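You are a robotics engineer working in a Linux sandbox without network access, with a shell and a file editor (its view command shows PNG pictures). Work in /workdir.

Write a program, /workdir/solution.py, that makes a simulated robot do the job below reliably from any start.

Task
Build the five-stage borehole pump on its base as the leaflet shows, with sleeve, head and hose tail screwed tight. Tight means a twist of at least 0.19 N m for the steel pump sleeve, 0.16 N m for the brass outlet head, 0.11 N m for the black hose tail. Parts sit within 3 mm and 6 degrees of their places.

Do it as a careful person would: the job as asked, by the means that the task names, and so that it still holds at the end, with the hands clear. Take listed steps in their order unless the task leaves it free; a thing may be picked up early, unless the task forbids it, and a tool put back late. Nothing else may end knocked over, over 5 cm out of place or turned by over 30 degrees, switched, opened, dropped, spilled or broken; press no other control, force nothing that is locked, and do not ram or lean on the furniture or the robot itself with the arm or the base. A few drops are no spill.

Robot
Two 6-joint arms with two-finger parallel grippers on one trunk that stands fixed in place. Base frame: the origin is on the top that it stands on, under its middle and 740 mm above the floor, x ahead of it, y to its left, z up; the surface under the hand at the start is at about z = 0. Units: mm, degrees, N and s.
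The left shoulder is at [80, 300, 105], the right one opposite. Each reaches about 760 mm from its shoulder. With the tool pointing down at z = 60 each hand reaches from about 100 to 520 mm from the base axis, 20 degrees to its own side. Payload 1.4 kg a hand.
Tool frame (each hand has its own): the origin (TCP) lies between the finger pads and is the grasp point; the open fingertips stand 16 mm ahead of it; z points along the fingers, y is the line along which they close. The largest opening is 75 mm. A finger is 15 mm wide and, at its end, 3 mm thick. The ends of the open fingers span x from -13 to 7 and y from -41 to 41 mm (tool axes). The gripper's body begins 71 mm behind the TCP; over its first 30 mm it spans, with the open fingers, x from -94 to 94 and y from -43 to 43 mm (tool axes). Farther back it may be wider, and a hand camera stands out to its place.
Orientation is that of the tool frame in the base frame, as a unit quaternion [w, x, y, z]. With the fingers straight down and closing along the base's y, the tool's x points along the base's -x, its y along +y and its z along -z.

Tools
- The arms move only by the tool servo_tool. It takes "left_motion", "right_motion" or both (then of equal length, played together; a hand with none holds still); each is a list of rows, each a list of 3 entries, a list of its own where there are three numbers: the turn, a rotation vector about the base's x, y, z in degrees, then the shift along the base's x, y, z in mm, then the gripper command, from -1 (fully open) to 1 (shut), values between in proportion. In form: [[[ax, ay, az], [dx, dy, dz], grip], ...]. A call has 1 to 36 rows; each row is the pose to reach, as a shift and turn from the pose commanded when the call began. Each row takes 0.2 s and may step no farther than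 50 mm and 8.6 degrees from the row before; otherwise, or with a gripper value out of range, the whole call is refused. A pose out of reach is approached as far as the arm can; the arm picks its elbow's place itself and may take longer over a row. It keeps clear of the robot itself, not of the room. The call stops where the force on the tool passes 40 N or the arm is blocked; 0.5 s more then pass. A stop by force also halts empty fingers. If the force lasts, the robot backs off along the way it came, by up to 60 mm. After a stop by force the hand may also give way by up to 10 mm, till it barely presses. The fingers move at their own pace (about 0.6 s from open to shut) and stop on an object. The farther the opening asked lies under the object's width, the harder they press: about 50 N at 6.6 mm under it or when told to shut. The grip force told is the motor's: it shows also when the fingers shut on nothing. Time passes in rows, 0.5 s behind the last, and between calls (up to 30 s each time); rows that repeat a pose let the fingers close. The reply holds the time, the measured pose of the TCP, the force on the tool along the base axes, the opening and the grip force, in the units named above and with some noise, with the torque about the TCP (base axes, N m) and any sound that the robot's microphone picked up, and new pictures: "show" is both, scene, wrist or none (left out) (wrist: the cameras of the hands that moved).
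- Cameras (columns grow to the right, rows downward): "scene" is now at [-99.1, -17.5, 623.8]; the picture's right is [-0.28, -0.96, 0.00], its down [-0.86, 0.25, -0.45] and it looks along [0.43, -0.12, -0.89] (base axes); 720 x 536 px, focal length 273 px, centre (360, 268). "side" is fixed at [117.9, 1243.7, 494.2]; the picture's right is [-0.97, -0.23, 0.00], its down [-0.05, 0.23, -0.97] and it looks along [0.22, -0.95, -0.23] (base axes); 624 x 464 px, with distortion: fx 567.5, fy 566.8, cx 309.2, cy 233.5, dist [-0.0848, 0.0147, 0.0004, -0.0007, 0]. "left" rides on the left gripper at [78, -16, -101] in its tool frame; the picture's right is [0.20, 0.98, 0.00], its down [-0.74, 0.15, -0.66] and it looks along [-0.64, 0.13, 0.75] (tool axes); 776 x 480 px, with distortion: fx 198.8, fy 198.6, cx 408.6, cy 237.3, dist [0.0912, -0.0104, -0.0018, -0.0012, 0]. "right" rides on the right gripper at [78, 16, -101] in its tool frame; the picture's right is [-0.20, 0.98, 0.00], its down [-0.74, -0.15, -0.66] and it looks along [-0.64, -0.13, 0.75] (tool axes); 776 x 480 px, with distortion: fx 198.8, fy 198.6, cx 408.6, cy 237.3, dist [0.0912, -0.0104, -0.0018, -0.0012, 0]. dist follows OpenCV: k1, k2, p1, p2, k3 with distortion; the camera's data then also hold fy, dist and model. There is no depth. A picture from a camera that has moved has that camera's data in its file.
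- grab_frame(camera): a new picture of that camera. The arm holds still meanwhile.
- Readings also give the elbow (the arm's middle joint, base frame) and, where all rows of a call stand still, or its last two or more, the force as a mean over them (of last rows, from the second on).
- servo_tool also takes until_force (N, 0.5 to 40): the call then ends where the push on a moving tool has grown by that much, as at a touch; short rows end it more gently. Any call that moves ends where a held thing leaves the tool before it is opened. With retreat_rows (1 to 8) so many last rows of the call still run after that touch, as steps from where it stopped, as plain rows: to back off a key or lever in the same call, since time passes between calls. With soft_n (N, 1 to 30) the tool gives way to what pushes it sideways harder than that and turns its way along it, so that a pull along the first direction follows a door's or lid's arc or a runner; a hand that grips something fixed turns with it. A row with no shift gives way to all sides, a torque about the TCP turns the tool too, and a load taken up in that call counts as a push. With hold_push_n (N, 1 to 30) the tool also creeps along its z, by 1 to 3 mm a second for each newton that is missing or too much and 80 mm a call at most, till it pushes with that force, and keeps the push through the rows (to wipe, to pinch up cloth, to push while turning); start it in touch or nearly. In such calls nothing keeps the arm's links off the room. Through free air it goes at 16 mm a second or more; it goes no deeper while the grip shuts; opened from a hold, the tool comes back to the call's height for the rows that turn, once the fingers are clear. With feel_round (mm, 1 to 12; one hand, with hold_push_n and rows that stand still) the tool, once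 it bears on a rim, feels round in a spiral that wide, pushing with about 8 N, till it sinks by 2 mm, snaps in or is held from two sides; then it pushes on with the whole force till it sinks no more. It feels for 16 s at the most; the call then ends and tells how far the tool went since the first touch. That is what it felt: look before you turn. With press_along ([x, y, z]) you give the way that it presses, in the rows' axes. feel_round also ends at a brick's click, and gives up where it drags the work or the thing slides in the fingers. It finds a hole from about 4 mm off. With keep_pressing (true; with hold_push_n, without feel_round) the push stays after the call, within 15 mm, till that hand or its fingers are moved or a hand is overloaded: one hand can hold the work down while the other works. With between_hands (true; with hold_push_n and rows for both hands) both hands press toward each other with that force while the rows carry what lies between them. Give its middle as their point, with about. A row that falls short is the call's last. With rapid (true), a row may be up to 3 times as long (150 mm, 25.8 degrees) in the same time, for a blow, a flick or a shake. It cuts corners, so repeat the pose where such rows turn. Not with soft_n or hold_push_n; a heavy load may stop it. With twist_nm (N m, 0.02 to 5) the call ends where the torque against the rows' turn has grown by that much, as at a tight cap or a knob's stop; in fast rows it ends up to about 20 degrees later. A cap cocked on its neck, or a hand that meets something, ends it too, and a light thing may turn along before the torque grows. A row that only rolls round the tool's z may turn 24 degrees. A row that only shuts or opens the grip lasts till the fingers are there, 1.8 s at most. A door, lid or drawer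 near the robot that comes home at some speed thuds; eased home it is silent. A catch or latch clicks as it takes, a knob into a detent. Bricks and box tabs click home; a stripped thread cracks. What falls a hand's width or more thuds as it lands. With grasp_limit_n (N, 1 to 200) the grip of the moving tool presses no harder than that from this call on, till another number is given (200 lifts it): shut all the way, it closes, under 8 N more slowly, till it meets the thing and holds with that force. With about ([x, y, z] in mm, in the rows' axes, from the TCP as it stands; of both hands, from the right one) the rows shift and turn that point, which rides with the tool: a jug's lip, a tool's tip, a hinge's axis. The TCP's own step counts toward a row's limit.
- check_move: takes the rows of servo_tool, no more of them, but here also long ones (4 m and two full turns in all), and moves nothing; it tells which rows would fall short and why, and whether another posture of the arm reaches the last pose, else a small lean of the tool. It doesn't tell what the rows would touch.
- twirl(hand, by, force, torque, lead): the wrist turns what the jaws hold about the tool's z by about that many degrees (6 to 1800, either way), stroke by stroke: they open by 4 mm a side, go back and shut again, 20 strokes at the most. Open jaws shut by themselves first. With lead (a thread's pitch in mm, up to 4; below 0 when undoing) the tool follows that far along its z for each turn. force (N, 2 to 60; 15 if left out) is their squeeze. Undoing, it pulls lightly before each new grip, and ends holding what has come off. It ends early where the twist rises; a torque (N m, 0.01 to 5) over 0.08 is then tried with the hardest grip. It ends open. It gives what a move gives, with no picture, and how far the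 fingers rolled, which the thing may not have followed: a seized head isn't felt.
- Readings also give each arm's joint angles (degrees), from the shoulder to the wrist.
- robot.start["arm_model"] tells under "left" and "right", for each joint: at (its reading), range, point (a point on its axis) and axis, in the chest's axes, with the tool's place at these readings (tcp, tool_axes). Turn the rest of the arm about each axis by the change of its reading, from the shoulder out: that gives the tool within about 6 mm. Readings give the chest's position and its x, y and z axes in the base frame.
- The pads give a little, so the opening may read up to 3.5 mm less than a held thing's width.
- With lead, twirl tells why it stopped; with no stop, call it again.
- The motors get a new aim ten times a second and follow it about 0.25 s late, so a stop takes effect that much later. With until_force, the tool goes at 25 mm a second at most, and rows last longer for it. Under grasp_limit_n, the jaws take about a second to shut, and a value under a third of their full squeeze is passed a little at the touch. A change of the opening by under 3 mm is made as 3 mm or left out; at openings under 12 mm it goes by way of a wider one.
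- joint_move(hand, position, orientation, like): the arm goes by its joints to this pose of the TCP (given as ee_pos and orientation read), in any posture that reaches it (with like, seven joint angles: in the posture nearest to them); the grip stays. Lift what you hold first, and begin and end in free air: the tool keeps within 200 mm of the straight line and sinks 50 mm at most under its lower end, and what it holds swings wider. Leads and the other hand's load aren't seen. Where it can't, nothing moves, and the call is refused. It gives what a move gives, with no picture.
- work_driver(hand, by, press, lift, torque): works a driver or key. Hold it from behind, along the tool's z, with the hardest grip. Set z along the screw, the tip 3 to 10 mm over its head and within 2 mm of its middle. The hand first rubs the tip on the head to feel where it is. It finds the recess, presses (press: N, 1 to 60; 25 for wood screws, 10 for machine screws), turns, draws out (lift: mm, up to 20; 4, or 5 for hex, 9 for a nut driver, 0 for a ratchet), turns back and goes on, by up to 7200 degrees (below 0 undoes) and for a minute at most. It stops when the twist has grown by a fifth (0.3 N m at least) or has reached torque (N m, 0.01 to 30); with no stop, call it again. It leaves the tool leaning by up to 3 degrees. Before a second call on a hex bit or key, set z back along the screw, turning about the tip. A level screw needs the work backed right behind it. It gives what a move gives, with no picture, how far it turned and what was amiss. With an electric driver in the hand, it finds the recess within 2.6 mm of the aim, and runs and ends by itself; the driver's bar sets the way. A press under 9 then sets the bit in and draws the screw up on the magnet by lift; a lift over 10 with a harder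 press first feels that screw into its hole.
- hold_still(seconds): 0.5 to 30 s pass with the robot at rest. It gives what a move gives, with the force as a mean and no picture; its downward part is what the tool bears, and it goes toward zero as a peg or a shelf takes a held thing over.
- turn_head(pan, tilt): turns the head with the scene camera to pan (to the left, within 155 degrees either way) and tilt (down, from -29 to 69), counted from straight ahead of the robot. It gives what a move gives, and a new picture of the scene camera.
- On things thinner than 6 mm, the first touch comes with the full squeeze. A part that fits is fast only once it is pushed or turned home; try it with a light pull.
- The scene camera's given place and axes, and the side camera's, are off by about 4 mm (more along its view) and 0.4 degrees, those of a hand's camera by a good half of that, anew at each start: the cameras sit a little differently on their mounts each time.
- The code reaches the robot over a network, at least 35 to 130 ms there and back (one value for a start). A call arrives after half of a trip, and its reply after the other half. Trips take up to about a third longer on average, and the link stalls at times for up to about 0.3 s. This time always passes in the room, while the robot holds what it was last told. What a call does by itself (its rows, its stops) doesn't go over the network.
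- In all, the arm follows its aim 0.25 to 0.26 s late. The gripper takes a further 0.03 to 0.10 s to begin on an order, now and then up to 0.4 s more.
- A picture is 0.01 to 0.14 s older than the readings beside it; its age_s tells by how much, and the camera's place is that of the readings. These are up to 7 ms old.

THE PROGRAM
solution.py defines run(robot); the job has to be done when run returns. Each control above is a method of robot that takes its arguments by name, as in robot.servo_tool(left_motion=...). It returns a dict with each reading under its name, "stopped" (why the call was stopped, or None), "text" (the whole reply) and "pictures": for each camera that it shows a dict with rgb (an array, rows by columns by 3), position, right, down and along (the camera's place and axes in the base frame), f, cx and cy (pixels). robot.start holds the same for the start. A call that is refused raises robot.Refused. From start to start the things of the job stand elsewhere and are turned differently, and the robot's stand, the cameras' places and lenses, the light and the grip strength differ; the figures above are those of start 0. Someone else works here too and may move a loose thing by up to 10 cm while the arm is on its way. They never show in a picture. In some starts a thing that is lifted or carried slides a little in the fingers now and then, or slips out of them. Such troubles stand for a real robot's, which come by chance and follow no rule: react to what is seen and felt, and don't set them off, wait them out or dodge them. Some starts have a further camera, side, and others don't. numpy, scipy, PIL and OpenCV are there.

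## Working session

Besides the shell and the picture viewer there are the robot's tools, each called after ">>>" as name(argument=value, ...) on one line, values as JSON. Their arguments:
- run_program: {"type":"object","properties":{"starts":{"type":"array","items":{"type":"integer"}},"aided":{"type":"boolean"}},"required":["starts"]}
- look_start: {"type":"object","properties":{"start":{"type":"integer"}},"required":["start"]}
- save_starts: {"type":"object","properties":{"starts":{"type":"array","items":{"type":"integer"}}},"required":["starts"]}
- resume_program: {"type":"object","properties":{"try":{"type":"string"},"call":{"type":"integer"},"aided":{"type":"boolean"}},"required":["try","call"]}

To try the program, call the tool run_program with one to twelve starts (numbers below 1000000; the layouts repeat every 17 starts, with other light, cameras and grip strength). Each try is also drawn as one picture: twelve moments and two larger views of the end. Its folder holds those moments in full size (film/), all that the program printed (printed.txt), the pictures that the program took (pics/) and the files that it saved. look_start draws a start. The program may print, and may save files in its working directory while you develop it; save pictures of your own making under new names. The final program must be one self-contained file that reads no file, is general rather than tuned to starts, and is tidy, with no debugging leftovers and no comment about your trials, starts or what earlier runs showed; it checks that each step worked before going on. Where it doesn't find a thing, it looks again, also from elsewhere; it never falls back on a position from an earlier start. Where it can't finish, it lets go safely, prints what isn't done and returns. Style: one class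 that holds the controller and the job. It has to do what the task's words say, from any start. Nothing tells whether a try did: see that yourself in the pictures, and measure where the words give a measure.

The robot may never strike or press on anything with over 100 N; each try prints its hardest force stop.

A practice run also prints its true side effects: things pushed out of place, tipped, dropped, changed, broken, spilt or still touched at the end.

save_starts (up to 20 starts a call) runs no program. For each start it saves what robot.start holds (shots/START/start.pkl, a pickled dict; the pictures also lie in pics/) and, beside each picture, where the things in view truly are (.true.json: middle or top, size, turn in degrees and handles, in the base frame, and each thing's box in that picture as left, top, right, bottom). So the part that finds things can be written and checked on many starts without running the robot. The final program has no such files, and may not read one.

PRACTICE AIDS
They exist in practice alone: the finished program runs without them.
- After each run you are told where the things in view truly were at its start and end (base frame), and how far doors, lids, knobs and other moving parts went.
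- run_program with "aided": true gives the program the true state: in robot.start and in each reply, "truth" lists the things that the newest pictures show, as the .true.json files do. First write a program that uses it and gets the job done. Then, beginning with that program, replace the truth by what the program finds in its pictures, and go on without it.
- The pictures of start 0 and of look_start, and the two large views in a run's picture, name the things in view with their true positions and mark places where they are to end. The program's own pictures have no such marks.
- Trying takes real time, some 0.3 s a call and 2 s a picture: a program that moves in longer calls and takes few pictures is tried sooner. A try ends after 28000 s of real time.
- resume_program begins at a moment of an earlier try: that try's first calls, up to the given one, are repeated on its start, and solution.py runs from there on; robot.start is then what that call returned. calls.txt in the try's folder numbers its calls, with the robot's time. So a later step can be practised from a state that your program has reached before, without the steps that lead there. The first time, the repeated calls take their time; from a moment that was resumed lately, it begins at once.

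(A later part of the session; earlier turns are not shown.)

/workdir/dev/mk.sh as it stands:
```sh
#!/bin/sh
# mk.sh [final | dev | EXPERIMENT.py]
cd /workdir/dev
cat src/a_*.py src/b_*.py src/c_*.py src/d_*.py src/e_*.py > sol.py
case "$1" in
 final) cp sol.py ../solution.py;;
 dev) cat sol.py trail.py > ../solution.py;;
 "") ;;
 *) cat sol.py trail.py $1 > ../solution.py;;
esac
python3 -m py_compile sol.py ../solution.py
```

```bash
cd /workdir/dev; cat src/b_vision.py; cat t88.py; cat brief.sh
```

```text
# ---------------------------------------------------------------- pictures


def make_view(picture, frame=None):
    if frame is None:
        axes = np.array([picture["right"], picture["down"], picture["along"]], float).T
        frame = pose(picture["position"], Rotation.from_matrix(axes).as_matrix())
    rgb = np.asarray(picture["rgb"], np.float32)
    dist = picture.get("dist")
    return SimpleNamespace(rgb=rgb, frame=frame, hidden=np.zeros(rgb.shape[:2], np.uint8), tones=None, field=None,
                           focal=np.array([picture["f"], picture.get("fy") or picture["f"]]),
                           centre=np.array([picture["cx"], picture["cy"]]),
                           dist=np.zeros(5) if dist is None else np.array(dist, float))


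def project(view, points):
    local = (np.asarray(points, float) - view.frame[:3, 3]) @ view.frame[:3, :3]
    depth = np.maximum(local[..., 2], 1.0)
    x, y = local[..., 0] / depth, local[..., 1] / depth
    k1, k2, p1, p2, k3 = view.dist
    r2 = np.minimum(x * x + y * y, 6.0)
    gain = 1 + r2 * (k1 + r2 * (k2 + r2 * k3)) + np.clip(2 * (p1 * y + p2 * x), -0.05, 0.05)
    return np.stack([x * gain + p2 * r2, y * gain + p1 * r2], -1) * view.focal + view.centre


def rays(view, pixels):
    matrix = np.array([[view.focal[0], 0, view.centre[0]], [0, view.focal[1], view.centre[1]], [0, 0, 1]])
    flat = cv2.undistortPointsIter(np.asarray(pixels, float).reshape(-1, 1, 2), matrix, view.dist, None, None,
                                   (cv2.TERM_CRITERIA_COUNT, 20, 0))[:, 0]
    return (np.c_[flat, np.ones(len(flat))] @ view.frame[:3, :3].T).reshape(np.shape(pixels)[:-1] + (3,))


def on_level(view, pixels, level):
    ray = rays(view, pixels)
    return view.frame[:3, 3] + ray * (level - view.frame[2, 3]) / np.minimum(ray[..., 2:], -1e-3)


def sample(image, pixels):
    flat = np.asarray(pixels, np.float32).reshape(len(pixels), -1, 2)
    values = cv2.remap(image, flat, None, cv2.INTER_CUBIC, borderMode=cv2.BORDER_REPLICATE)
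    return values.reshape(np.shape(pixels)[:-1] + image.shape[2:])


def cut(image, corner, size):
    """A window of the image, black where it overhangs."""
    shift = np.array([[1.0, 0, -corner[0]], [0, 1, -corner[1]]])
    return cv2.warpAffine(image, shift, tuple(map(int, size)), flags=cv2.INTER_NEAREST)


def visible(view, pixels):
    rows, columns = view.hidden.shape
    cells = np.clip(np.round(pixels).astype(int), 0, [columns - 1, rows - 1])
    inside = (pixels > 4).all(-1) & (pixels < [columns - 5, rows - 5]).all(-1)
    return inside & (view.hidden[cells[..., 1], cells[..., 0]] == 0)


def paint(mask, view, points, margin=0, corner=(0, 0), value=1):
    """Fills the picture of the points' convex hull, and margin pixels round it."""
    points = points[apply(inv(view.frame), points)[:, 2] > 5]
    if len(points) > 2:
        hull = cv2.convexHull(np.round(np.clip(project(view, points) - corner, -9999, 9999)).astype(np.int32))
        cv2.fillConvexPoly(mask, hull, value)
        if margin:
            cv2.polylines(mask, [hull], True, value, 2 * margin)


def paint_part(mask, view, kind, frame, margin=0, corner=(0, 0), value=1):
    rings = rims(kind, frame)
    for pair in zip(rings, rings[1:]):
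        paint(mask, view, np.vstack(pair), margin, corner, value)


def tones(view):
    """Brightness, redness and yellowness of each pixel, as log ratios to the bench's wood."""
    if view.tones is None:
        log = np.log(view.rgb + 8)
        raw = np.dstack([log.mean(2), log[..., 0] - log[..., 1], log[..., 1] - log[..., 2]])
        pixels = project(view, np.mgrid[100:600:10, -560:500:10, 0:1].reshape(3, -1).T)
        pixels = pixels[visible(view, pixels)]
        seen = sample(raw, pixels) if len(pixels) > 50 else raw[view.hidden == 0][::80]
        wood = np.array([4.8, 0.19, 0.2])
        for band in (0.09, 0.06, 0.04):
            like = (abs(seen - wood)[:, 1:] < band).all(1)
            wood = np.median(seen[like], 0) if like.sum() > 10 else wood
        view.tones = raw - wood.astype(np.float32)
    return view.tones


def coloured(view, kind):
    low, high = np.array(COLOURS[kind][:2], np.float32)
    beyond = np.maximum(np.maximum(low - tones(view), tones(view) - high), 0) / np.float32([0.1, 0.02, 0.02])
    return np.exp(-(beyond ** 2).sum(2))


def own_colour(view, kind):
    return coloured(view, kind) * (view.hidden == 0) * (1 - 0.7 * coloured(view, "wood"))


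def likeness(view, kind, frame):
    """How much of the part's colour shows within its outline, 1 being the usual share."""
    inside = np.zeros_like(view.hidden)
    paint_part(inside, view, kind, frame)
    inside = inside > view.hidden
    colour = "diffuser, close up" if kind == "diffuser" else kind
    return own_colour(view, colour)[inside].sum() / max(inside.sum(), 1) / COLOURS[colour][2]


def thread_showing(view, frame):
    """How many millimetres of the head's brass thread show below its band, on the side that faces the view."""
    toward = bearing(apply(inv(frame), view.frame[:3, 3]))
    rings = [[30 * heading(toward + turn) + UP * z for turn in range(-40, 41, 5)] for z in np.arange(0, 9, 0.25)]
    yellowness = np.median(sample(tones(view)[..., 2], project(view, apply(frame, rings))), 1)
    return 0.25 * np.sum(yellowness > COLOURS["head"][0][2])


def direction_code(double):
    fourfold = double ** 2
    return np.stack([double.real, double.imag, fourfold.real, fourfold.imag], -1).astype(np.float32) / 2 ** 0.5


def edge_field(view):
    """The picture's thin edges, each with its direction coded in four channels."""
    if view.field is None:
        image = cv2.GaussianBlur(tones(view) * np.float32([1, 1.5, 1.5]), (0, 0), 0.6)
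        dx, dy = (cv2.Scharr(image, -1, *order, scale=1 / 32) for order in ((1, 0), (0, 1)))
        double = (dx * dx - dy * dy).sum(2) + 2j * (dx * dy).sum(2)
        power = abs(double) + 1e-9
        rows, columns = np.indices(power.shape, np.float32)
        across = np.sqrt(double / power).astype(np.complex64)
        beside = np.maximum(*(cv2.remap(power, columns + step.real, rows + step.imag, cv2.INTER_LINEAR)
                              for step in (across, -across)))
        strength = power / (power + 0.035 ** 2) * np.minimum(power / (beside + 1e-9), 1) ** 2 * (view.hidden == 0)
        view.field = cv2.GaussianBlur(direction_code(double / power) * strength[..., None], (0, 0), 0.6)
    return view.field


# ---------------------------------------------------------------- fitting models to pictures


def in_picture(view, rows, frame):
    """Of the edge points that the view shows: places, pixels and normals."""
    points = apply(frame, rows[:, :3])
    pixels = project(view, points)
    along = unit(project(view, points + 0.05 * rows[:, 3:] @ frame[:3, :3].T) - pixels)
    shown = visible(view, pixels)
    return points[shown], pixels[shown], along[shown][:, ::-1] * [1, -1]


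def nearest_edges(view, pixels, normals, reach):
    """How far along each normal the best colour edge lies, and how clear it is (0 to 1)."""
    offsets = np.arange(-np.ceil(reach) - 1, np.ceil(reach) + 1.1, 0.5)
    along = normals[:, ::-1] * [1, -1]
    spots = (pixels[:, None, None] + offsets[:, None, None] * normals[:, None, None]
             + np.array([-1, 0, 1])[:, None] * along[:, None, None])
    colours = sample(view.rgb, spots).mean(2)
    change = colours[:, 2:] - colours[:, :-2]
    grey = change.mean(2, keepdims=True)
    slope = np.sqrt(grey[..., 0] ** 2 + 2 * ((change - grey) ** 2).sum(2))
    left, mid, right = slope[:, :-2], slope[:, 1:-1], slope[:, 2:]
    place = offsets[2:-2] + 0.25 * np.clip((right - left) / np.maximum(2 * mid - left - right, 1e-6), -1, 1)
    clear = mid ** 2 / (mid ** 2 + 6.0 ** 2) * ((mid >= left) & (mid > right))
    best = np.argmax(clear * mid ** 0.3 * np.exp(-(place / reach) ** 2), 1)
    index = np.arange(len(pixels))
    return place[index, best], clear[index, best]


def fit(view, model, frame, prior, slack, reaches=(2.5, 2, 1.5, 1.5)):
    """Moves a model's frame till its edges lie on the picture's. slack: its likely offset from prior, per axis."""
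    stiff = np.diag(1 / np.array(slack, float) ** 2)
    for k, reach in enumerate(reaches):
        if k % 2 == 0:
            rows = edges(model, view, frame)
        points, pixels, normals = in_picture(view, rows, frame)
        if len(points) < 8:
            return SimpleNamespace(frame=prior, score=0.0, weight=stiff, loose=np.eye(6))
        gap, clear = nearest_edges(view, pixels, normals, reach)
        pull = ((project(view, points + 0.01 * np.eye(3)[:, None]) - pixels) * normals).sum(2).T / 0.01
        slopes = np.c_[pull, np.radians(np.cross(points - frame[:3, 3], pull))]
        drift, step = offset(frame, prior), np.zeros(6)
        for width in (1.0, 0.7, 0.5, 0.5):
            trust = 2 * clear / (1 + ((gap - slopes @ step) / (width * reach)) ** 2) ** 2
            weight = slopes.T @ (trust[:, None] * slopes) + stiff
            step = np.linalg.solve(weight, slopes.T @ (trust * gap) - stiff @ drift)
        frame = nudged(frame, step)
    score = np.sum(clear * np.exp(-((gap - slopes @ step) / 0.8) ** 2)) / max(len(gap), min(0.3 * len(rows), 60))
    loose = np.linalg.cholesky(inv(slopes.T @ slopes / len(gap) + 2 * stiff))
    return SimpleNamespace(frame=frame, score=score, weight=weight, loose=loose)


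def match_map(view, model, frame, reach):
    """How well the model's edges match for each shift in the picture, up to reach pixels."""
    rows = edges(model, view, frame)
    _, pixels, normals = in_picture(view, rows, frame)
    if len(pixels) < 8:
        return np.zeros((2 * reach + 1, 2 * reach + 1), np.float32)
    cells = np.round(pixels).astype(int)
    corner, size = cells.min(0), np.ptp(cells, axis=0) + 1
    stencil = np.zeros((size[1], size[0], 4), np.float32)
    np.add.at(stencil, tuple((cells - corner).T[::-1]), direction_code((normals @ [1, 1j]) ** 2))
    window = cut(edge_field(view), corner - reach, size + 2 * reach)
    return cv2.matchTemplate(window, stencil, cv2.TM_CCORR) / max(len(pixels), 0.6 * len(rows))


def peaks(scores, count):
    """The highest scores of a map that lie a few pixels apart, each with its place."""
    for _ in range(count):
        _, score, _, place = cv2.minMaxLoc(scores)
        yield score, np.array(place)
        cv2.circle(scores, place, 5, -1, -1)


def find(view, model, prior, slack, turns=(np.zeros(3),), tries=4):
    """Searches round the prior frame for a model and fits the best matches."""
    anchor = edges(model, view, prior)[:, :3].mean(0)
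    eye, sight = view.frame[:3, 3], apply(prior, anchor) - view.frame[:3, 3]
    far, spread = norm(sight), 2.5 * max(slack[:3])
    reach = int(spread / far * view.focal[0] * 1.2) + 2
    depths = 0 if slack[2] < 1 else min(int(spread / far / 0.025), 5)
    trials = []
    for turn, depth in product(turns, np.arange(-depths, depths + 1) * 0.025):
        trial = pose(sight * depth) @ nudged(prior, np.r_[0, 0, 0, turn])
        spot = apply(trial, anchor)
        for score, place in peaks(match_map(view, model, trial, reach), 3):
            ray = unit(rays(view, project(view, spot) + place - reach))
            length = (spot - eye)[2] / ray[2] if slack[2] < 1 else norm(spot - eye)
            trials.append((score, place, pose(eye + ray * length - spot) @ trial))
    trials.sort(key=lambda trial: -trial[0])
    starts = trials[:3]
    for trial in trials:
        if len(starts) < 7 and all(norm(trial[1] - place) > 5 for _, place, _ in starts):
            starts.append(trial)

    def merit(found):
        return found.score - 0.004 * np.sum((offset(found.frame, prior) / slack) ** 2)

    best = max((fit(view, model, frame, prior, slack) for *_, frame in starts + [(prior,)]), key=merit)
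    chance = np.random.default_rng(0)
    for _ in range(tries):  # parallel edges can trap a fit, so start again a few pixels off
        start = nudged(best.frame, best.loose @ chance.normal(size=6) * chance.uniform(0.5, 1.3))
        best = max(best, fit(view, model, start, prior, slack, (4, 3, 2, 1.5, 1.5)), key=merit)
    return best


def find_base(view):
    """The pump's base in a scene picture, or None."""
    brass = cv2.blur(coloured(view, "head"), (7, 7)) > 0.5
    _, _, stats, centres = cv2.connectedComponentsWithStats(brass.astype(np.uint8))
    spots = [on_level(view, centre, 55) * [1, 1, 0] for centre in centres[1:][stats[1:, 4] > 40]]
    yaws = UP * np.arange(-20, 21, 5)[:, None]
    found = [find(view, shape(BARE_BASE), pose(spot), [12, 12, 0.1, 0.1, 0.1, 10], yaws)
             for spot in spots if 150 < spot[0] < 560 and abs(spot[1]) < 450]
    best = max(found, key=lambda result: result.score, default=None)
    return best.frame if best and best.score > 0.4 else None


def bare_wood(view):
    """Where the picture shows the bench's top, without specks of like colour elsewhere."""
    wood = (cv2.blur(coloured(view, "wood"), (3, 3)) > 0.4) & (view.hidden == 0)
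    _, labels, stats, _ = cv2.connectedComponentsWithStats(wood.astype(np.uint8))
    return wood & (stats[labels, 4] > 400)


def find_furniture(view):
    """A mask of the big things round the bench in a scene picture, and posts along their fronts.

    The posts are stepped, as the one such thing within reach is the leaflet's stand, which leans back.
    """
    size = int(0.135 * view.focal[0]) | 1
    other = ~bare_wood(view) & (view.hidden == 0)
    big = cv2.morphologyEx(other.astype(np.uint8), cv2.MORPH_OPEN, np.ones((size, 2 * size + 1), np.uint8))
    feet = cv2.morphologyEx(np.uint8(big[:-1] > big[1:]), cv2.MORPH_OPEN, np.ones((1, 3), np.uint8))
    rows, columns = np.nonzero(feet & (np.arange(big.shape[1]) % 4 == 0))
    fronts = on_level(view, np.c_[columns, rows], 0) if len(rows) else np.zeros((0, 3))
    return big, [(x + back, y, 13, 2.5 * (back + 13)) for x, y, _ in fronts for back in range(13, 110, 22)
                 if 250 < x < 830 - back and abs(y) < 750]


def colour_map(view, kind, colour, clutter, frame, reach):
    """The part's colour inside its outline less the clutter round it, for each shift."""
    pixels = np.clip(project(view, rims(kind, frame).reshape(-1, 3)), -100, 900)
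    corner, size = pixels.min(0).astype(int) - 8, np.ptp(pixels, axis=0).astype(int) + 18
    inside = np.zeros(size[::-1], np.uint8)
    paint_part(inside, view, kind, frame, corner=corner)
    rim = cv2.dilate(inside, np.ones((13, 13), np.uint8)) - cv2.dilate(inside, np.ones((5, 5), np.uint8))
    within, around = (cv2.matchTemplate(cut(image, corner - reach, size + 2 * reach),
                                        np.float32(mask / max(mask.sum(), 1)), cv2.TM_CCORR)
                      for image, mask in ((colour, inside), (clutter, rim)))
    return np.minimum(within / COLOURS[kind][2], 1) - 1.5 * np.maximum(around - 0.25, 0)


def spot_parts(view, kind, region, clutter, any_way_up):
    """Likely parts of this kind on the bench, within a region of the picture."""
    colour = own_colour(view, kind)
    size = int(1.2 * radius(kind) * view.focal[0] / view.frame[2, 3]) | 1
    share = cv2.blur(colour, (size, size)) * region * (cv2.blur(clutter, (4 * size + 1,) * 2) < 0.75)
    found = []
    for _ in range(20):
        _, most, _, pixel = cv2.minMaxLoc(share)
        if most < 0.33 * COLOURS[kind][2]:
            break
        cv2.circle(share, pixel, size + 1, 0, -1)
        reach, trials = int(size * max(1, height(kind) / radius(kind) / 2)) + 2, []
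        for lie in lies(kind) if any_way_up else [(0, 0)]:
            level = middle(kind, resting(kind, (0, 0), *lie))[2]
            frame = resting(kind, on_level(view, pixel, level), *lie)
            scores = colour_map(view, kind, colour, clutter, frame, reach)
            scores += 1.5 * match_map(view, lone(kind), frame, reach)
            _, score, _, place = cv2.minMaxLoc(scores)
            frame = resting(kind, on_level(view, np.add(pixel, place) - reach, level), *lie)
            trials.append(SimpleNamespace(kind=kind, frame=frame, score=score))
        found.append(max(trials, key=lambda trial: trial.score))
        paint_part(share, view, kind, found[-1].frame, value=0)
    return found


def find_part(view, kind, frame, slack, turns=(np.zeros(3),)):
    """Searches round a frame for a part, turning it about its middle."""
    centre = pose(UP * height(kind) / 2)
    found = find(view, shape([(kind, -centre[2, 3])]), frame @ centre, slack, turns)
    return SimpleNamespace(kind=kind, frame=found.frame @ inv(centre), score=found.score)

"""t88.py RUN STATECALL KIND: a part at places round the pump"""
from t87 import *
from t43 import st
f=glob.glob(f'../runs/{sys.argv[1]}/state_{sys.argv[2]}_*')[0];kind=sys.argv[3]
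for r,b in [(68,0),(68,50),(68,-50),(85,-20),(85,25),(110,0),(110,-40),(110,40),(75,100),(75,-100),(75,180),(150,10)]:
    s=st(f);s.bare0=s.bare.copy();s.parts=[SimpleNamespace(kind=kind,frame=resting(kind,s.base[:3,3]+(r+radius(kind)-10)*heading(b)),score=3)]
    for a in s.arms: a.joints=PARKED.copy();a.opening=75
    t=time.process_time()
    try: s.fetch(kind,SEATS[kind])
    except RuntimeError as e: s.out.append('ERR '+str(e))
    print(r,b,*s.out,f'{time.process_time()-t:.0f}s',flush=True)
#!/bin/sh
# brief.sh RUNNO [starts]: only the unusual lines
r=$1; shift
for d in ${@:-$(ls -d /workdir/runs/${r}_start* | sed 's/.*start//')}; do echo "== $d"; grep -E "FAILED|TROUBLE|LOCATE|SURVEY|STOPPED|HEARD|SET DOWN|screwed|enter False|calls [2-9][0-9]|calls 1[0-9][0-9]|^sim|ROOM|INSPECT|draw_off|DOUBT|REVERSED|Not done|Error|Traceback" /workdir/runs/${r}_start$d/out.txt | grep -v "screwed.* 3\.0" | sed 's/ v[0-9]* f[0-9]*\]/]/' | cut -c1-150; done
```

```bash
cd /workdir/dev; cp -r src old/src_10; sh mk.sh dev; (OMP_NUM_THREADS=1 timeout 400 python3 t87.py 1 3 2>&1 | tail -25)
```

```text
3 194 78 22
```

>>> run_program(starts=[432,433,434,435,436,437,438,439,440,441,442,443])

```text
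start 432: the program ran to its end; ended at 1821 s after 835 calls; force stops 0; side effects: none; picture: runs/043_start432/film.png
truly, at the start (base frame, mm): strainer ring middle [365.0, 261.0, 15.0], turned -34.0 degrees; orange stage impeller middle [332.0, 140.0, 9.0], turned 7.0 degrees; grey diffuser middle [194.0, -76.0, 10.0], turned 73.0 degrees; orange stage impeller middle [164.0, 181.0, 9.0], turned 42.0 degrees; grey diffuser middle [205.0, 63.0, 10.0], turned 47.0 degrees; orange stage impeller middle [365.0, 60.0, 9.0], turned -170.0 degrees; grey diffuser middle [333.0, -249.0, 10.0], turned 26.0 degrees; orange stage impeller middle [459.0, 177.0, 9.0], turned -86.0 degrees; grey diffuser middle [207.0, -229.0, 10.0], turned -165.0 degrees; orange stage impeller middle [370.0, 361.0, 9.0], turned -35.0 degrees; grey diffuser middle [426.0, -157.0, 10.0], turned -147.0 degrees; white bearing spider middle [196.0, 269.0, 6.0], turned 21.0 degrees; red check valve middle [422.0, -310.0, 13.0], turned -142.0 degrees; steel pump sleeve middle [465.0, 19.0, 30.0], turned -69.0 degrees; brass outlet head middle [673.0, -295.0, 19.0], turned -102.0 degrees; black hose tail middle [387.0, -464.0, 23.0], turned 124.0 degrees
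truly, at the end (base frame, mm): strainer ring middle [370.0, -21.0, 47.0], turned -67.0 degrees; orange stage impeller middle [370.0, -20.0, 81.0], turned 26.0 degrees; grey diffuser middle [370.0, -21.0, 100.0], turned 97.0 degrees; orange stage impeller middle [370.0, -20.0, 138.0], turned 29.0 degrees; grey diffuser middle [370.0, -21.0, 119.0], turned 19.0 degrees; orange stage impeller middle [370.0, -20.0, 157.0], turned -90.0 degrees; grey diffuser middle [369.0, -20.0, 138.0], turned 38.0 degrees; orange stage impeller middle [370.0, -20.0, 119.0], turned -90.0 degrees; orange stage impeller middle [370.0, -20.0, 100.0], turned -91.0 degrees; white bearing spider middle [370.0, -20.0, 173.0], turned -56.0 degrees; red check valve middle [370.0, -20.0, 221.0], turned -97.0 degrees; steel pump sleeve middle [370.0, -20.0, 126.0], turned -148.0 degrees; brass outlet head middle [370.0, -20.0, 201.0], turned -99.0 degrees; black hose tail middle [370.0, -20.0, 232.0], turned -164.0 degrees; clear starter cover middle [410.0, 630.0, 40.0], turned -90.0 degrees

start 433: the program ran to its end; ended at 2640 s after 1138 calls; force stops 0; side effects: none; picture: runs/043_start433/film.png
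truly, at the start (base frame, mm): strainer ring middle [211.0, 340.0, 15.0], turned -90.0 degrees; orange stage impeller middle [342.0, -165.0, 9.0], turned -31.0 degrees; grey diffuser middle [242.0, 132.0, 10.0], turned 103.0 degrees; orange stage impeller middle [252.0, -112.0, 9.0], turned -167.0 degrees; grey diffuser middle [439.0, -388.0, 10.0], turned 63.0 degrees; orange stage impeller middle [575.0, 315.0, 9.0], turned 64.0 degrees; grey diffuser middle [198.0, 32.0, 10.0], turned 115.0 degrees; orange stage impeller middle [335.0, 215.0, 9.0], turned 107.0 degrees; grey diffuser middle [345.0, -248.0, 10.0], turned 4.0 degrees; orange stage impeller middle [292.0, 281.0, 9.0], turned -5.0 degrees; grey diffuser middle [237.0, -341.0, 10.0], turned 164.0 degrees; white bearing spider middle [437.0, 226.0, 6.0], turned -87.0 degrees; red check valve middle [539.0, -31.0, 13.0], turned 103.0 degrees; steel pump sleeve middle [418.0, 75.0, 30.0], turned -15.0 degrees; brass outlet head middle [465.0, -81.0, 19.0], turned 176.0 degrees; black hose tail middle [472.0, -191.0, 23.0], turned 105.0 degrees
truly, at the end (base frame, mm): strainer ring middle [370.0, -20.0, 47.0], turned 136.0 degrees; orange stage impeller middle [370.0, -20.0, 81.0], turned -30.0 degrees; grey diffuser middle [370.0, -20.0, 138.0], turned 109.0 degrees; orange stage impeller middle [370.0, -20.0, 138.0], turned -155.0 degrees; grey diffuser middle [370.0, -20.0, 119.0], turned 108.0 degrees; orange stage impeller middle [370.0, -20.0, 157.0], turned 26.0 degrees; grey diffuser middle [370.0, -20.0, 100.0], turned 121.0 degrees; orange stage impeller middle [370.0, -20.0, 100.0], turned 84.0 degrees; grey diffuser middle [369.0, -20.0, 81.0], turned 30.0 degrees; orange stage impeller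 middle [370.0, -20.0, 119.0], turned -35.0 degrees; grey diffuser middle [370.0, -21.0, 157.0], turned -112.0 degrees; white bearing spider middle [370.0, -20.0, 173.0], turned -148.0 degrees; red check valve middle [370.0, -20.0, 221.0], turned 116.0 degrees; steel pump sleeve middle [370.0, -20.0, 126.0], turned -88.0 degrees; brass outlet head middle [370.0, -20.0, 201.0], turned -177.0 degrees; black hose tail middle [370.0, -20.0, 232.0], turned 127.0 degrees

start 434: the program ran to its end; ended at 1979 s after 877 calls; force stops 0; side effects: none; picture: runs/043_start434/film.png
truly, at the start (base frame, mm): strainer ring middle [618.0, 269.0, 15.0], turned -60.0 degrees; orange stage impeller middle [477.0, -48.0, 9.0], turned -66.0 degrees; grey diffuser middle [262.0, -165.0, 10.0], turned 61.0 degrees; orange stage impeller middle [274.0, 169.0, 9.0], turned 164.0 degrees; grey diffuser middle [557.0, -349.0, 10.0], turned 153.0 degrees; orange stage impeller middle [495.0, 91.0, 9.0], turned -87.0 degrees; grey diffuser middle [455.0, -160.0, 10.0], turned -43.0 degrees; orange stage impeller middle [310.0, 361.0, 9.0], turned 9.0 degrees; grey diffuser middle [301.0, -307.0, 10.0], turned -82.0 degrees; orange stage impeller middle [325.0, 275.0, 9.0], turned -96.0 degrees; grey diffuser middle [505.0, -441.0, 10.0], turned 35.0 degrees; white bearing spider middle [452.0, 226.0, 6.0], turned 90.0 degrees; red check valve middle [371.0, -261.0, 13.0], turned 129.0 degrees; steel pump sleeve middle [185.0, -8.0, 30.0], turned -44.0 degrees; brass outlet head middle [188.0, -254.0, 19.0], turned -101.0 degrees; black hose tail middle [478.0, -330.0, 23.0], turned 11.0 degrees
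truly, at the end (base frame, mm): strainer ring middle [370.0, -20.0, 47.0], turned -76.0 degrees; orange stage impeller middle [370.0, -20.0, 100.0], turned -93.0 degrees; grey diffuser middle [370.0, -19.0, 157.0], turned 104.0 degrees; orange stage impeller middle [370.0, -20.0, 157.0], turned 150.0 degrees; orange stage impeller middle [370.0, -20.0, 81.0], turned -90.0 degrees; grey diffuser middle [370.0, -21.0, 81.0], turned -20.0 degrees; orange stage impeller middle [370.0, -20.0, 119.0], turned -28.0 degrees; grey diffuser middle [370.0, -19.0, 119.0], turned -58.0 degrees; orange stage impeller middle [370.0, -20.0, 138.0], turned -150.0 degrees; grey diffuser middle [370.0, -20.0, 100.0], turned 98.0 degrees; white bearing spider middle [370.0, -20.0, 173.0], turned 54.0 degrees; red check valve middle [370.0, -21.0, 221.0], turned 162.0 degrees; steel pump sleeve middle [370.0, -20.0, 126.0], turned 133.0 degrees; brass outlet head middle [370.0, -20.0, 201.0], turned -27.0 degrees; black hose tail middle [370.0, -20.0, 232.0], turned 64.0 degrees; clear starter cover middle [410.0, 630.0, 40.0], turned -90.0 degrees

start 435: the program ran to its end; ended at 2749 s after 1202 calls; force stops 0; side effects: none; picture: runs/043_start435/film.png
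truly, at the start (base frame, mm): strainer ring middle [432.0, 223.0, 15.0], turned 180.0 degrees; orange stage impeller middle [194.0, -96.0, 9.0], turned -2.0 degrees; grey diffuser middle [375.0, -97.0, 10.0], turned 55.0 degrees; orange stage impeller middle [345.0, 168.0, 9.0], turned 151.0 degrees; grey diffuser middle [502.0, -70.0, 10.0], turned -82.0 degrees; orange stage impeller middle [291.0, 71.0, 9.0], turned -180.0 degrees; grey diffuser middle [468.0, 46.0, 10.0], turned 12.0 degrees; orange stage impeller middle [186.0, 212.0, 9.0], turned -156.0 degrees; grey diffuser middle [475.0, 130.0, 10.0], turned -27.0 degrees; orange stage impeller middle [269.0, 282.0, 9.0], turned -29.0 degrees; grey diffuser middle [308.0, -234.0, 10.0], turned 123.0 degrees; white bearing spider middle [408.0, 489.0, 6.0], turned -94.0 degrees; red check valve middle [626.0, -147.0, 13.0], turned -6.0 degrees; steel pump sleeve middle [582.0, 451.0, 30.0], turned -86.0 degrees; brass outlet head middle [556.0, -321.0, 19.0], turned -81.0 degrees; black hose tail middle [438.0, -273.0, 23.0], turned 122.0 degrees
truly, at the end (base frame, mm): strainer ring middle [370.0, 80.0, 47.0], turned 157.0 degrees; grey diffuser middle [369.0, 80.0, 157.0], turned 59.0 degrees; orange stage impeller middle [370.0, 80.0, 138.0], turned -152.0 degrees; grey diffuser middle [370.0, 80.0, 81.0], turned -89.0 degrees; orange stage impeller middle [370.0, 80.0, 157.0], turned 150.0 degrees; grey diffuser middle [369.0, 80.0, 119.0], turned -35.0 degrees; orange stage impeller middle [370.0, 80.0, 119.0], turned -155.0 degrees; grey diffuser middle [370.0, 80.0, 100.0], turned -17.0 degrees; orange stage impeller middle [370.0, 80.0, 81.0], turned -90.0 degrees; grey diffuser middle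 [370.0, 80.0, 138.0], turned 150.0 degrees; white bearing spider middle [369.0, 80.0, 173.0], turned 175.0 degrees; steel pump sleeve middle [370.0, 80.0, 126.0], turned -124.0 degrees; brass outlet head middle [370.0, 80.0, 201.0], turned -46.0 degrees; black hose tail middle [370.0, 80.0, 232.0], turned 173.0 degrees

start 436: the program ran to its end; ended at 2124 s after 922 calls; force stops 0; side effects: none; picture: runs/043_start436/film.png
truly, at the start (base frame, mm): strainer ring middle [488.0, 121.0, 15.0], turned -11.0 degrees; orange stage impeller middle [156.0, 13.0, 9.0], turned -5.0 degrees; grey diffuser middle [363.0, -165.0, 10.0], turned -115.0 degrees; orange stage impeller middle [270.0, 297.0, 9.0], turned -92.0 degrees; grey diffuser middle [196.0, -305.0, 10.0], turned -163.0 degrees; orange stage impeller middle [590.0, 291.0, 9.0], turned 19.0 degrees; grey diffuser middle [521.0, -350.0, 10.0], turned 84.0 degrees; orange stage impeller middle [392.0, 164.0, 9.0], turned 18.0 degrees; grey diffuser middle [249.0, -76.0, 10.0], turned 179.0 degrees; orange stage impeller middle [220.0, 149.0, 9.0], turned 12.0 degrees; grey diffuser middle [467.0, -435.0, 10.0], turned -157.0 degrees; white bearing spider middle [291.0, 64.0, 6.0], turned 34.0 degrees; red check valve middle [145.0, -129.0, 13.0], turned 0.0 degrees; steel pump sleeve middle [438.0, 312.0, 30.0], turned 124.0 degrees; brass outlet head middle [333.0, -285.0, 19.0], turned 140.0 degrees; black hose tail middle [500.0, -144.0, 23.0], turned -62.0 degrees
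truly, at the end (base frame, mm): strainer ring middle [370.0, -20.0, 47.0], turned -38.0 degrees; orange stage impeller middle [370.0, -20.0, 100.0], turned 30.0 degrees; orange stage impeller middle [370.0, -20.0, 119.0], turned -150.0 degrees; grey diffuser middle [370.0, -19.0, 157.0], turned -79.0 degrees; orange stage impeller middle [370.0, -20.0, 157.0], turned -30.0 degrees; grey diffuser middle [370.0, -19.0, 138.0], turned 116.0 degrees; orange stage impeller middle [370.0, -20.0, 81.0], turned -31.0 degrees; grey diffuser middle [371.0, -20.0, 100.0], turned 159.0 degrees; orange stage impeller middle [370.0, -20.0, 138.0], turned -30.0 degrees; grey diffuser middle [370.0, -19.0, 119.0], turned -95.0 degrees; white bearing spider middle [370.0, -20.0, 173.0], turned 29.0 degrees; red check valve middle [370.0, -19.0, 221.0], turned 34.0 degrees; steel pump sleeve middle [370.0, -20.0, 126.0], turned 139.0 degrees; brass outlet head middle [370.0, -20.0, 201.0], turned -179.0 degrees; black hose tail middle [370.0, -20.0, 232.0], turned -37.0 degrees

start 437: the program ran to its end; ended at 2728 s after 1156 calls; force stops 0; side effects: none; picture: runs/043_start437/film.png
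truly, at the start (base frame, mm): strainer ring middle [474.0, 415.0, 15.0], turned -58.0 degrees; orange stage impeller middle [317.0, 91.0, 9.0], turned -126.0 degrees; grey diffuser middle [239.0, 23.0, 10.0], turned 88.0 degrees; orange stage impeller middle [75.0, 148.0, 9.0], turned 161.0 degrees; grey diffuser middle [430.0, -120.0, 10.0], turned -35.0 degrees; orange stage impeller middle [223.0, 126.0, 9.0], turned -43.0 degrees; grey diffuser middle [334.0, -373.0, 10.0], turned 20.0 degrees; orange stage impeller middle [587.0, 333.0, 9.0], turned -87.0 degrees; grey diffuser middle [226.0, -170.0, 10.0], turned -175.0 degrees; orange stage impeller middle [310.0, 267.0, 9.0], turned -20.0 degrees; grey diffuser middle [251.0, -359.0, 10.0], turned 104.0 degrees; white bearing spider middle [400.0, 294.0, 6.0], turned 17.0 degrees; red check valve middle [559.0, -280.0, 13.0], turned -30.0 degrees; steel pump sleeve middle [198.0, 365.0, 30.0], turned 145.0 degrees; brass outlet head middle [284.0, -69.0, 19.0], turned 103.0 degrees; black hose tail middle [283.0, -258.0, 23.0], turned 69.0 degrees
truly, at the end (base frame, mm): strainer ring middle [370.0, -20.0, 47.0], turned -115.0 degrees; grey diffuser middle [370.0, -20.0, 119.0], turned 98.0 degrees; orange stage impeller middle [370.0, -20.0, 157.0], turned 90.0 degrees; grey diffuser middle [371.0, -21.0, 81.0], turned -64.0 degrees; orange stage impeller middle [370.0, -20.0, 100.0], turned -90.0 degrees; grey diffuser middle [371.0, -21.0, 100.0], turned 80.0 degrees; orange stage impeller middle [370.0, -20.0, 119.0], turned -150.0 degrees; grey diffuser middle [370.0, -20.0, 138.0], turned -154.0 degrees; orange stage impeller middle [370.0, -20.0, 138.0], turned -31.0 degrees; grey diffuser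 middle [370.0, -20.0, 157.0], turned -178.0 degrees; white bearing spider middle [370.0, -20.0, 173.0], turned -68.0 degrees; red check valve middle [369.0, -20.0, 221.0], turned 12.0 degrees; steel pump sleeve middle [370.0, -20.0, 126.0], turned -110.0 degrees; brass outlet head middle [370.0, -20.0, 201.0], turned 113.0 degrees; black hose tail middle [370.0, -20.0, 232.0], turned 131.0 degrees

start 438: the program ran to its end; ended at 2036 s after 922 calls; force stops 0; side effects: none; picture: runs/043_start438/film.png
truly, at the start (base frame, mm): strainer ring middle [556.0, 288.0, 15.0], turned 163.0 degrees; orange stage impeller middle [179.0, 251.0, 9.0], turned -101.0 degrees; grey diffuser middle [366.0, -206.0, 10.0], turned -85.0 degrees; orange stage impeller middle [333.0, 430.0, 9.0], turned -9.0 degrees; grey diffuser middle [470.0, -413.0, 10.0], turned -14.0 degrees; orange stage impeller middle [281.0, -84.0, 9.0], turned -81.0 degrees; grey diffuser middle [529.0, -272.0, 10.0], turned 118.0 degrees; orange stage impeller middle [326.0, 138.0, 9.0], turned -67.0 degrees; grey diffuser middle [463.0, -117.0, 10.0], turned 111.0 degrees; orange stage impeller middle [289.0, 49.0, 9.0], turned -142.0 degrees; grey diffuser middle [195.0, -304.0, 10.0], turned -157.0 degrees; white bearing spider middle [456.0, 150.0, 6.0], turned 7.0 degrees; red check valve middle [374.0, -100.0, 13.0], turned 115.0 degrees; steel pump sleeve middle [135.0, 89.0, 30.0], turned 33.0 degrees; brass outlet head middle [154.0, -28.0, 19.0], turned 59.0 degrees; black hose tail middle [340.0, -421.0, 23.0], turned -91.0 degrees
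truly, at the end (base frame, mm): strainer ring middle [370.0, -20.0, 47.0], turned -179.0 degrees; orange stage impeller middle [370.0, -20.0, 157.0], turned -154.0 degrees; grey diffuser middle [371.0, -20.0, 100.0], turned -63.0 degrees; orange stage impeller middle [370.0, -20.0, 119.0], turned -88.0 degrees; grey diffuser middle [371.0, -19.0, 119.0], turned 49.0 degrees; orange stage impeller middle [370.0, -20.0, 81.0], turned -90.0 degrees; grey diffuser middle [370.0, -19.0, 138.0], turned 161.0 degrees; orange stage impeller middle [370.0, -20.0, 100.0], turned -86.0 degrees; grey diffuser middle [370.0, -20.0, 81.0], turned 133.0 degrees; orange stage impeller middle [370.0, -20.0, 138.0], turned -90.0 degrees; grey diffuser middle [370.0, -19.0, 157.0], turned -59.0 degrees; white bearing spider middle [370.0, -20.0, 173.0], turned -19.0 degrees; red check valve middle [370.0, -21.0, 221.0], turned 67.0 degrees; steel pump sleeve middle [370.0, -20.0, 126.0], turned 134.0 degrees; brass outlet head middle [370.0, -20.0, 201.0], turned 96.0 degrees; black hose tail middle [370.0, -20.0, 232.0], turned -19.0 degrees

start 439: the program ran to its end; ended at 2116 s after 933 calls; force stops 0; side effects: none; picture: runs/043_start439/film.png
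truly, at the start (base frame, mm): strainer ring middle [457.0, 166.0, 15.0], turned 90.0 degrees; orange stage impeller middle [211.0, 325.0, 9.0], turned -129.0 degrees; grey diffuser middle [234.0, 86.0, 10.0], turned -146.0 degrees; orange stage impeller middle [501.0, 333.0, 9.0], turned -77.0 degrees; grey diffuser middle [201.0, -158.0, 10.0], turned -100.0 degrees; orange stage impeller middle [381.0, 290.0, 9.0], turned 156.0 degrees; grey diffuser middle [364.0, -203.0, 10.0], turned -123.0 degrees; orange stage impeller middle [295.0, 309.0, 9.0], turned 132.0 degrees; grey diffuser middle [362.0, -322.0, 10.0], turned -85.0 degrees; orange stage impeller middle [240.0, 195.0, 9.0], turned 11.0 degrees; grey diffuser middle [403.0, -106.0, 10.0], turned 69.0 degrees; white bearing spider middle [590.0, 279.0, 6.0], turned 169.0 degrees; red check valve middle [436.0, 53.0, 13.0], turned -134.0 degrees; steel pump sleeve middle [229.0, -48.0, 30.0], turned 166.0 degrees; brass outlet head middle [338.0, -427.0, 19.0], turned 43.0 degrees; black hose tail middle [586.0, -323.0, 23.0], turned 129.0 degrees
truly, at the end (base frame, mm): strainer ring middle [370.0, -20.0, 47.0], turned 65.0 degrees; orange stage impeller middle [370.0, -20.0, 157.0], turned 91.0 degrees; grey diffuser middle [371.0, -20.0, 138.0], turned -132.0 degrees; orange stage impeller middle [370.0, -20.0, 119.0], turned -150.0 degrees; grey diffuser middle [371.0, -20.0, 157.0], turned -57.0 degrees; orange stage impeller middle [370.0, -20.0, 100.0], turned 90.0 degrees; grey diffuser middle [371.0, -20.0, 100.0], turned -100.0 degrees; orange stage impeller middle [370.0, -20.0, 81.0], turned 88.0 degrees; grey diffuser middle [371.0, -20.0, 119.0], turned -41.0 degrees; orange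 stage impeller middle [370.0, -20.0, 138.0], turned -31.0 degrees; grey diffuser middle [371.0, -20.0, 81.0], turned 13.0 degrees; white bearing spider middle [370.0, -20.0, 173.0], turned 124.0 degrees; red check valve middle [370.0, -19.0, 221.0], turned -61.0 degrees; steel pump sleeve middle [370.0, -20.0, 126.0], turned -137.0 degrees; brass outlet head middle [370.0, -20.0, 201.0], turned 116.0 degrees; black hose tail middle [370.0, -20.0, 232.0], turned 132.0 degrees

start 440: the program ran to its end; ended at 2894 s after 1217 calls; force stops 0; side effects: none; picture: runs/043_start440/film.png
truly, at the start (base frame, mm): strainer ring middle [427.0, 145.0, 15.0], turned -122.0 degrees; orange stage impeller middle [267.0, -319.0, 9.0], turned -136.0 degrees; grey diffuser middle [244.0, -159.0, 10.0], turned 33.0 degrees; orange stage impeller middle [132.0, 35.0, 9.0], turned 91.0 degrees; grey diffuser middle [142.0, -442.0, 10.0], turned 149.0 degrees; orange stage impeller middle [617.0, 96.0, 9.0], turned -175.0 degrees; grey diffuser middle [485.0, -396.0, 10.0], turned -70.0 degrees; orange stage impeller middle [458.0, -282.0, 9.0], turned -3.0 degrees; grey diffuser middle [536.0, -574.0, 10.0], turned 166.0 degrees; orange stage impeller middle [282.0, 196.0, 9.0], turned 58.0 degrees; grey diffuser middle [422.0, -583.0, 10.0], turned -37.0 degrees; white bearing spider middle [319.0, 19.0, 6.0], turned -170.0 degrees; red check valve middle [412.0, -380.0, 13.0], turned 158.0 degrees; steel pump sleeve middle [456.0, -98.0, 30.0], turned -133.0 degrees; brass outlet head middle [342.0, -488.0, 19.0], turned -75.0 degrees; black hose tail middle [341.0, -304.0, 23.0], turned -75.0 degrees
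truly, at the end (base frame, mm): strainer ring middle [370.0, -220.0, 47.0], turned -160.0 degrees; orange stage impeller middle [370.0, -220.0, 100.0], turned -91.0 degrees; grey diffuser middle [369.0, -220.0, 119.0], turned -20.0 degrees; orange stage impeller middle [370.0, -220.0, 138.0], turned -33.0 degrees; orange stage impeller middle [370.0, -220.0, 157.0], turned 88.0 degrees; grey diffuser middle [369.0, -220.0, 81.0], turned -50.0 degrees; orange stage impeller middle [370.0, -220.0, 81.0], turned 30.0 degrees; grey diffuser middle [369.0, -220.0, 100.0], turned -148.0 degrees; grey diffuser middle [370.0, -219.0, 138.0], turned -11.0 degrees; white bearing spider middle [370.0, -220.0, 173.0], turned 126.0 degrees; red check valve middle [370.0, -220.0, 221.0], turned -178.0 degrees; steel pump sleeve middle [370.0, -220.0, 126.0], turned 124.0 degrees; brass outlet head middle [370.0, -220.0, 201.0], turned -22.0 degrees; black hose tail middle [370.0, -220.0, 232.0], turned -90.0 degrees; clear starter cover middle [410.0, 430.0, 40.0], turned -90.0 degrees

start 441: the program ran to its end; ended at 2725 s after 1121 calls; force stops 0; side effects: none; picture: runs/043_start441/film.png
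truly, at the start (base frame, mm): strainer ring middle [482.0, 264.0, 15.0], turned 19.0 degrees; orange stage impeller middle [320.0, 3.0, 9.0], turned 88.0 degrees; grey diffuser middle [172.0, -177.0, 10.0], turned -89.0 degrees; orange stage impeller middle [275.0, -96.0, 9.0], turned -171.0 degrees; grey diffuser middle [375.0, -338.0, 10.0], turned 176.0 degrees; orange stage impeller middle [297.0, -213.0, 9.0], turned 79.0 degrees; grey diffuser middle [180.0, -23.0, 10.0], turned 135.0 degrees; orange stage impeller middle [493.0, -39.0, 9.0], turned -72.0 degrees; grey diffuser middle [399.0, -28.0, 10.0], turned -41.0 degrees; orange stage impeller middle [336.0, 116.0, 9.0], turned -126.0 degrees; grey diffuser middle [213.0, -371.0, 10.0], turned -88.0 degrees; white bearing spider middle [108.0, 85.0, 6.0], turned -9.0 degrees; red check valve middle [445.0, -123.0, 13.0], turned -34.0 degrees; steel pump sleeve middle [481.0, 130.0, 30.0], turned 121.0 degrees; brass outlet head middle [308.0, -542.0, 19.0], turned -176.0 degrees; black hose tail middle [491.0, -273.0, 23.0], turned -111.0 degrees
truly, at the end (base frame, mm): strainer ring middle [370.0, -119.0, 47.0], turned 22.0 degrees; orange stage impeller middle [370.0, -120.0, 138.0], turned 86.0 degrees; grey diffuser middle [370.0, -120.0, 138.0], turned -71.0 degrees; orange stage impeller middle [370.0, -120.0, 119.0], turned -154.0 degrees; grey diffuser middle [370.0, -120.0, 119.0], turned -149.0 degrees; orange stage impeller middle [370.0, -120.0, 100.0], turned 90.0 degrees; grey diffuser middle [370.0, -120.0, 100.0], turned 90.0 degrees; orange stage impeller middle [370.0, -120.0, 81.0], turned -30.0 degrees; grey diffuser middle [369.0, -120.0, 81.0], turned -11.0 degrees; orange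 stage impeller middle [370.0, -120.0, 157.0], turned -151.0 degrees; grey diffuser middle [369.0, -120.0, 157.0], turned -9.0 degrees; white bearing spider middle [370.0, -120.0, 173.0], turned 23.0 degrees; red check valve middle [370.0, -121.0, 221.0], turned -17.0 degrees; steel pump sleeve middle [370.0, -120.0, 126.0], turned -100.0 degrees; brass outlet head middle [370.0, -120.0, 201.0], turned -106.0 degrees; black hose tail middle [370.0, -120.0, 232.0], turned -80.0 degrees

start 442: the program ran to its end; ended at 1938 s after 843 calls; force stops 0; side effects: none; picture: runs/043_start442/film.png
truly, at the start (base frame, mm): strainer ring middle [620.0, 354.0, 15.0], turned -159.0 degrees; orange stage impeller middle [477.0, -60.0, 9.0], turned 16.0 degrees; grey diffuser middle [241.0, -212.0, 10.0], turned -24.0 degrees; orange stage impeller middle [331.0, 183.0, 9.0], turned 170.0 degrees; grey diffuser middle [384.0, -138.0, 10.0], turned -103.0 degrees; orange stage impeller middle [370.0, 257.0, 9.0], turned 167.0 degrees; grey diffuser middle [352.0, -476.0, 10.0], turned 175.0 degrees; orange stage impeller middle [376.0, 111.0, 9.0], turned -81.0 degrees; grey diffuser middle [408.0, -392.0, 10.0], turned -75.0 degrees; orange stage impeller middle [299.0, 82.0, 9.0], turned -155.0 degrees; grey diffuser middle [466.0, -256.0, 10.0], turned 17.0 degrees; white bearing spider middle [515.0, 268.0, 6.0], turned -93.0 degrees; red check valve middle [322.0, -351.0, 13.0], turned -140.0 degrees; steel pump sleeve middle [240.0, -19.0, 30.0], turned -163.0 degrees; brass outlet head middle [466.0, 57.0, 19.0], turned -85.0 degrees; black hose tail middle [215.0, -310.0, 23.0], turned -154.0 degrees
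truly, at the end (base frame, mm): strainer ring middle [370.0, -20.0, 47.0], turned 144.0 degrees; grey diffuser middle [370.0, -19.0, 157.0], turned 28.0 degrees; orange stage impeller middle [370.0, -20.0, 100.0], turned 147.0 degrees; orange stage impeller middle [370.0, -20.0, 119.0], turned 150.0 degrees; grey diffuser middle [370.0, -20.0, 81.0], turned -112.0 degrees; orange stage impeller middle [370.0, -20.0, 138.0], turned -89.0 degrees; grey diffuser middle [371.0, -20.0, 100.0], turned -14.0 degrees; orange stage impeller middle [370.0, -20.0, 157.0], turned -150.0 degrees; grey diffuser middle [370.0, -19.0, 119.0], turned 60.0 degrees; white bearing spider middle [370.0, -19.0, 173.0], turned -142.0 degrees; red check valve middle [370.0, -20.0, 221.0], turned -58.0 degrees; steel pump sleeve middle [370.0, -20.0, 126.0], turned 133.0 degrees; brass outlet head middle [370.0, -20.0, 201.0], turned -98.0 degrees; black hose tail middle [370.0, -20.0, 232.0], turned 179.0 degrees

start 443: the program ran to its end; ended at 2007 s after 894 calls; force stops 0; side effects: none; picture: runs/043_start443/film.png
truly, at the start (base frame, mm): strainer ring middle [464.0, 290.0, 15.0], turned -83.0 degrees; orange stage impeller middle [485.0, 35.0, 9.0], turned -45.0 degrees; grey diffuser middle [232.0, -266.0, 10.0], turned -111.0 degrees; orange stage impeller middle [370.0, 104.0, 9.0], turned 154.0 degrees; grey diffuser middle [175.0, -23.0, 10.0], turned -11.0 degrees; orange stage impeller middle [302.0, -108.0, 9.0], turned 78.0 degrees; grey diffuser middle [498.0, -317.0, 10.0], turned -125.0 degrees; orange stage impeller middle [485.0, 123.0, 9.0], turned -124.0 degrees; grey diffuser middle [272.0, 20.0, 10.0], turned 105.0 degrees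; orange stage impeller middle [484.0, 394.0, 9.0], turned 130.0 degrees; grey diffuser middle [479.0, -51.0, 10.0], turned -15.0 degrees; white bearing spider middle [354.0, 201.0, 6.0], turned -171.0 degrees; red check valve middle [185.0, -118.0, 13.0], turned -46.0 degrees; steel pump sleeve middle [359.0, 363.0, 30.0], turned 35.0 degrees; brass outlet head middle [436.0, -198.0, 19.0], turned 67.0 degrees; black hose tail middle [422.0, -280.0, 23.0], turned 93.0 degrees
truly, at the end (base frame, mm): strainer ring middle [369.0, -20.0, 47.0], turned -138.0 degrees; orange stage impeller middle [370.0, -20.0, 100.0], turned -30.0 degrees; grey diffuser middle [370.0, -20.0, 157.0], turned -57.0 degrees; orange stage impeller middle [370.0, -20.0, 138.0], turned 149.0 degrees; grey diffuser middle [370.0, -19.0, 100.0], turned -39.0 degrees; orange stage impeller middle [370.0, -20.0, 119.0], turned 89.0 degrees; grey diffuser middle [370.0, -19.0, 119.0], turned -72.0 degrees; orange stage impeller middle [370.0, -20.0, 81.0], turned -150.0 degrees; grey diffuser middle [370.0, -19.0, 138.0], turned 89.0 degrees; orange stage impeller middle [370.0, -20.0, 157.0], turned 32.0 degrees; white bearing spider middle [370.0, -20.0, 173.0], turned 153.0 degrees; red check valve middle [370.0, -19.0, 221.0], turned -23.0 degrees; steel pump sleeve middle [370.0, -20.0, 126.0], turned 134.0 degrees; brass outlet head middle [370.0, -20.0, 201.0], turned 124.0 degrees; black hose tail middle [370.0, -20.0, 232.0], turned 136.0 degrees
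```

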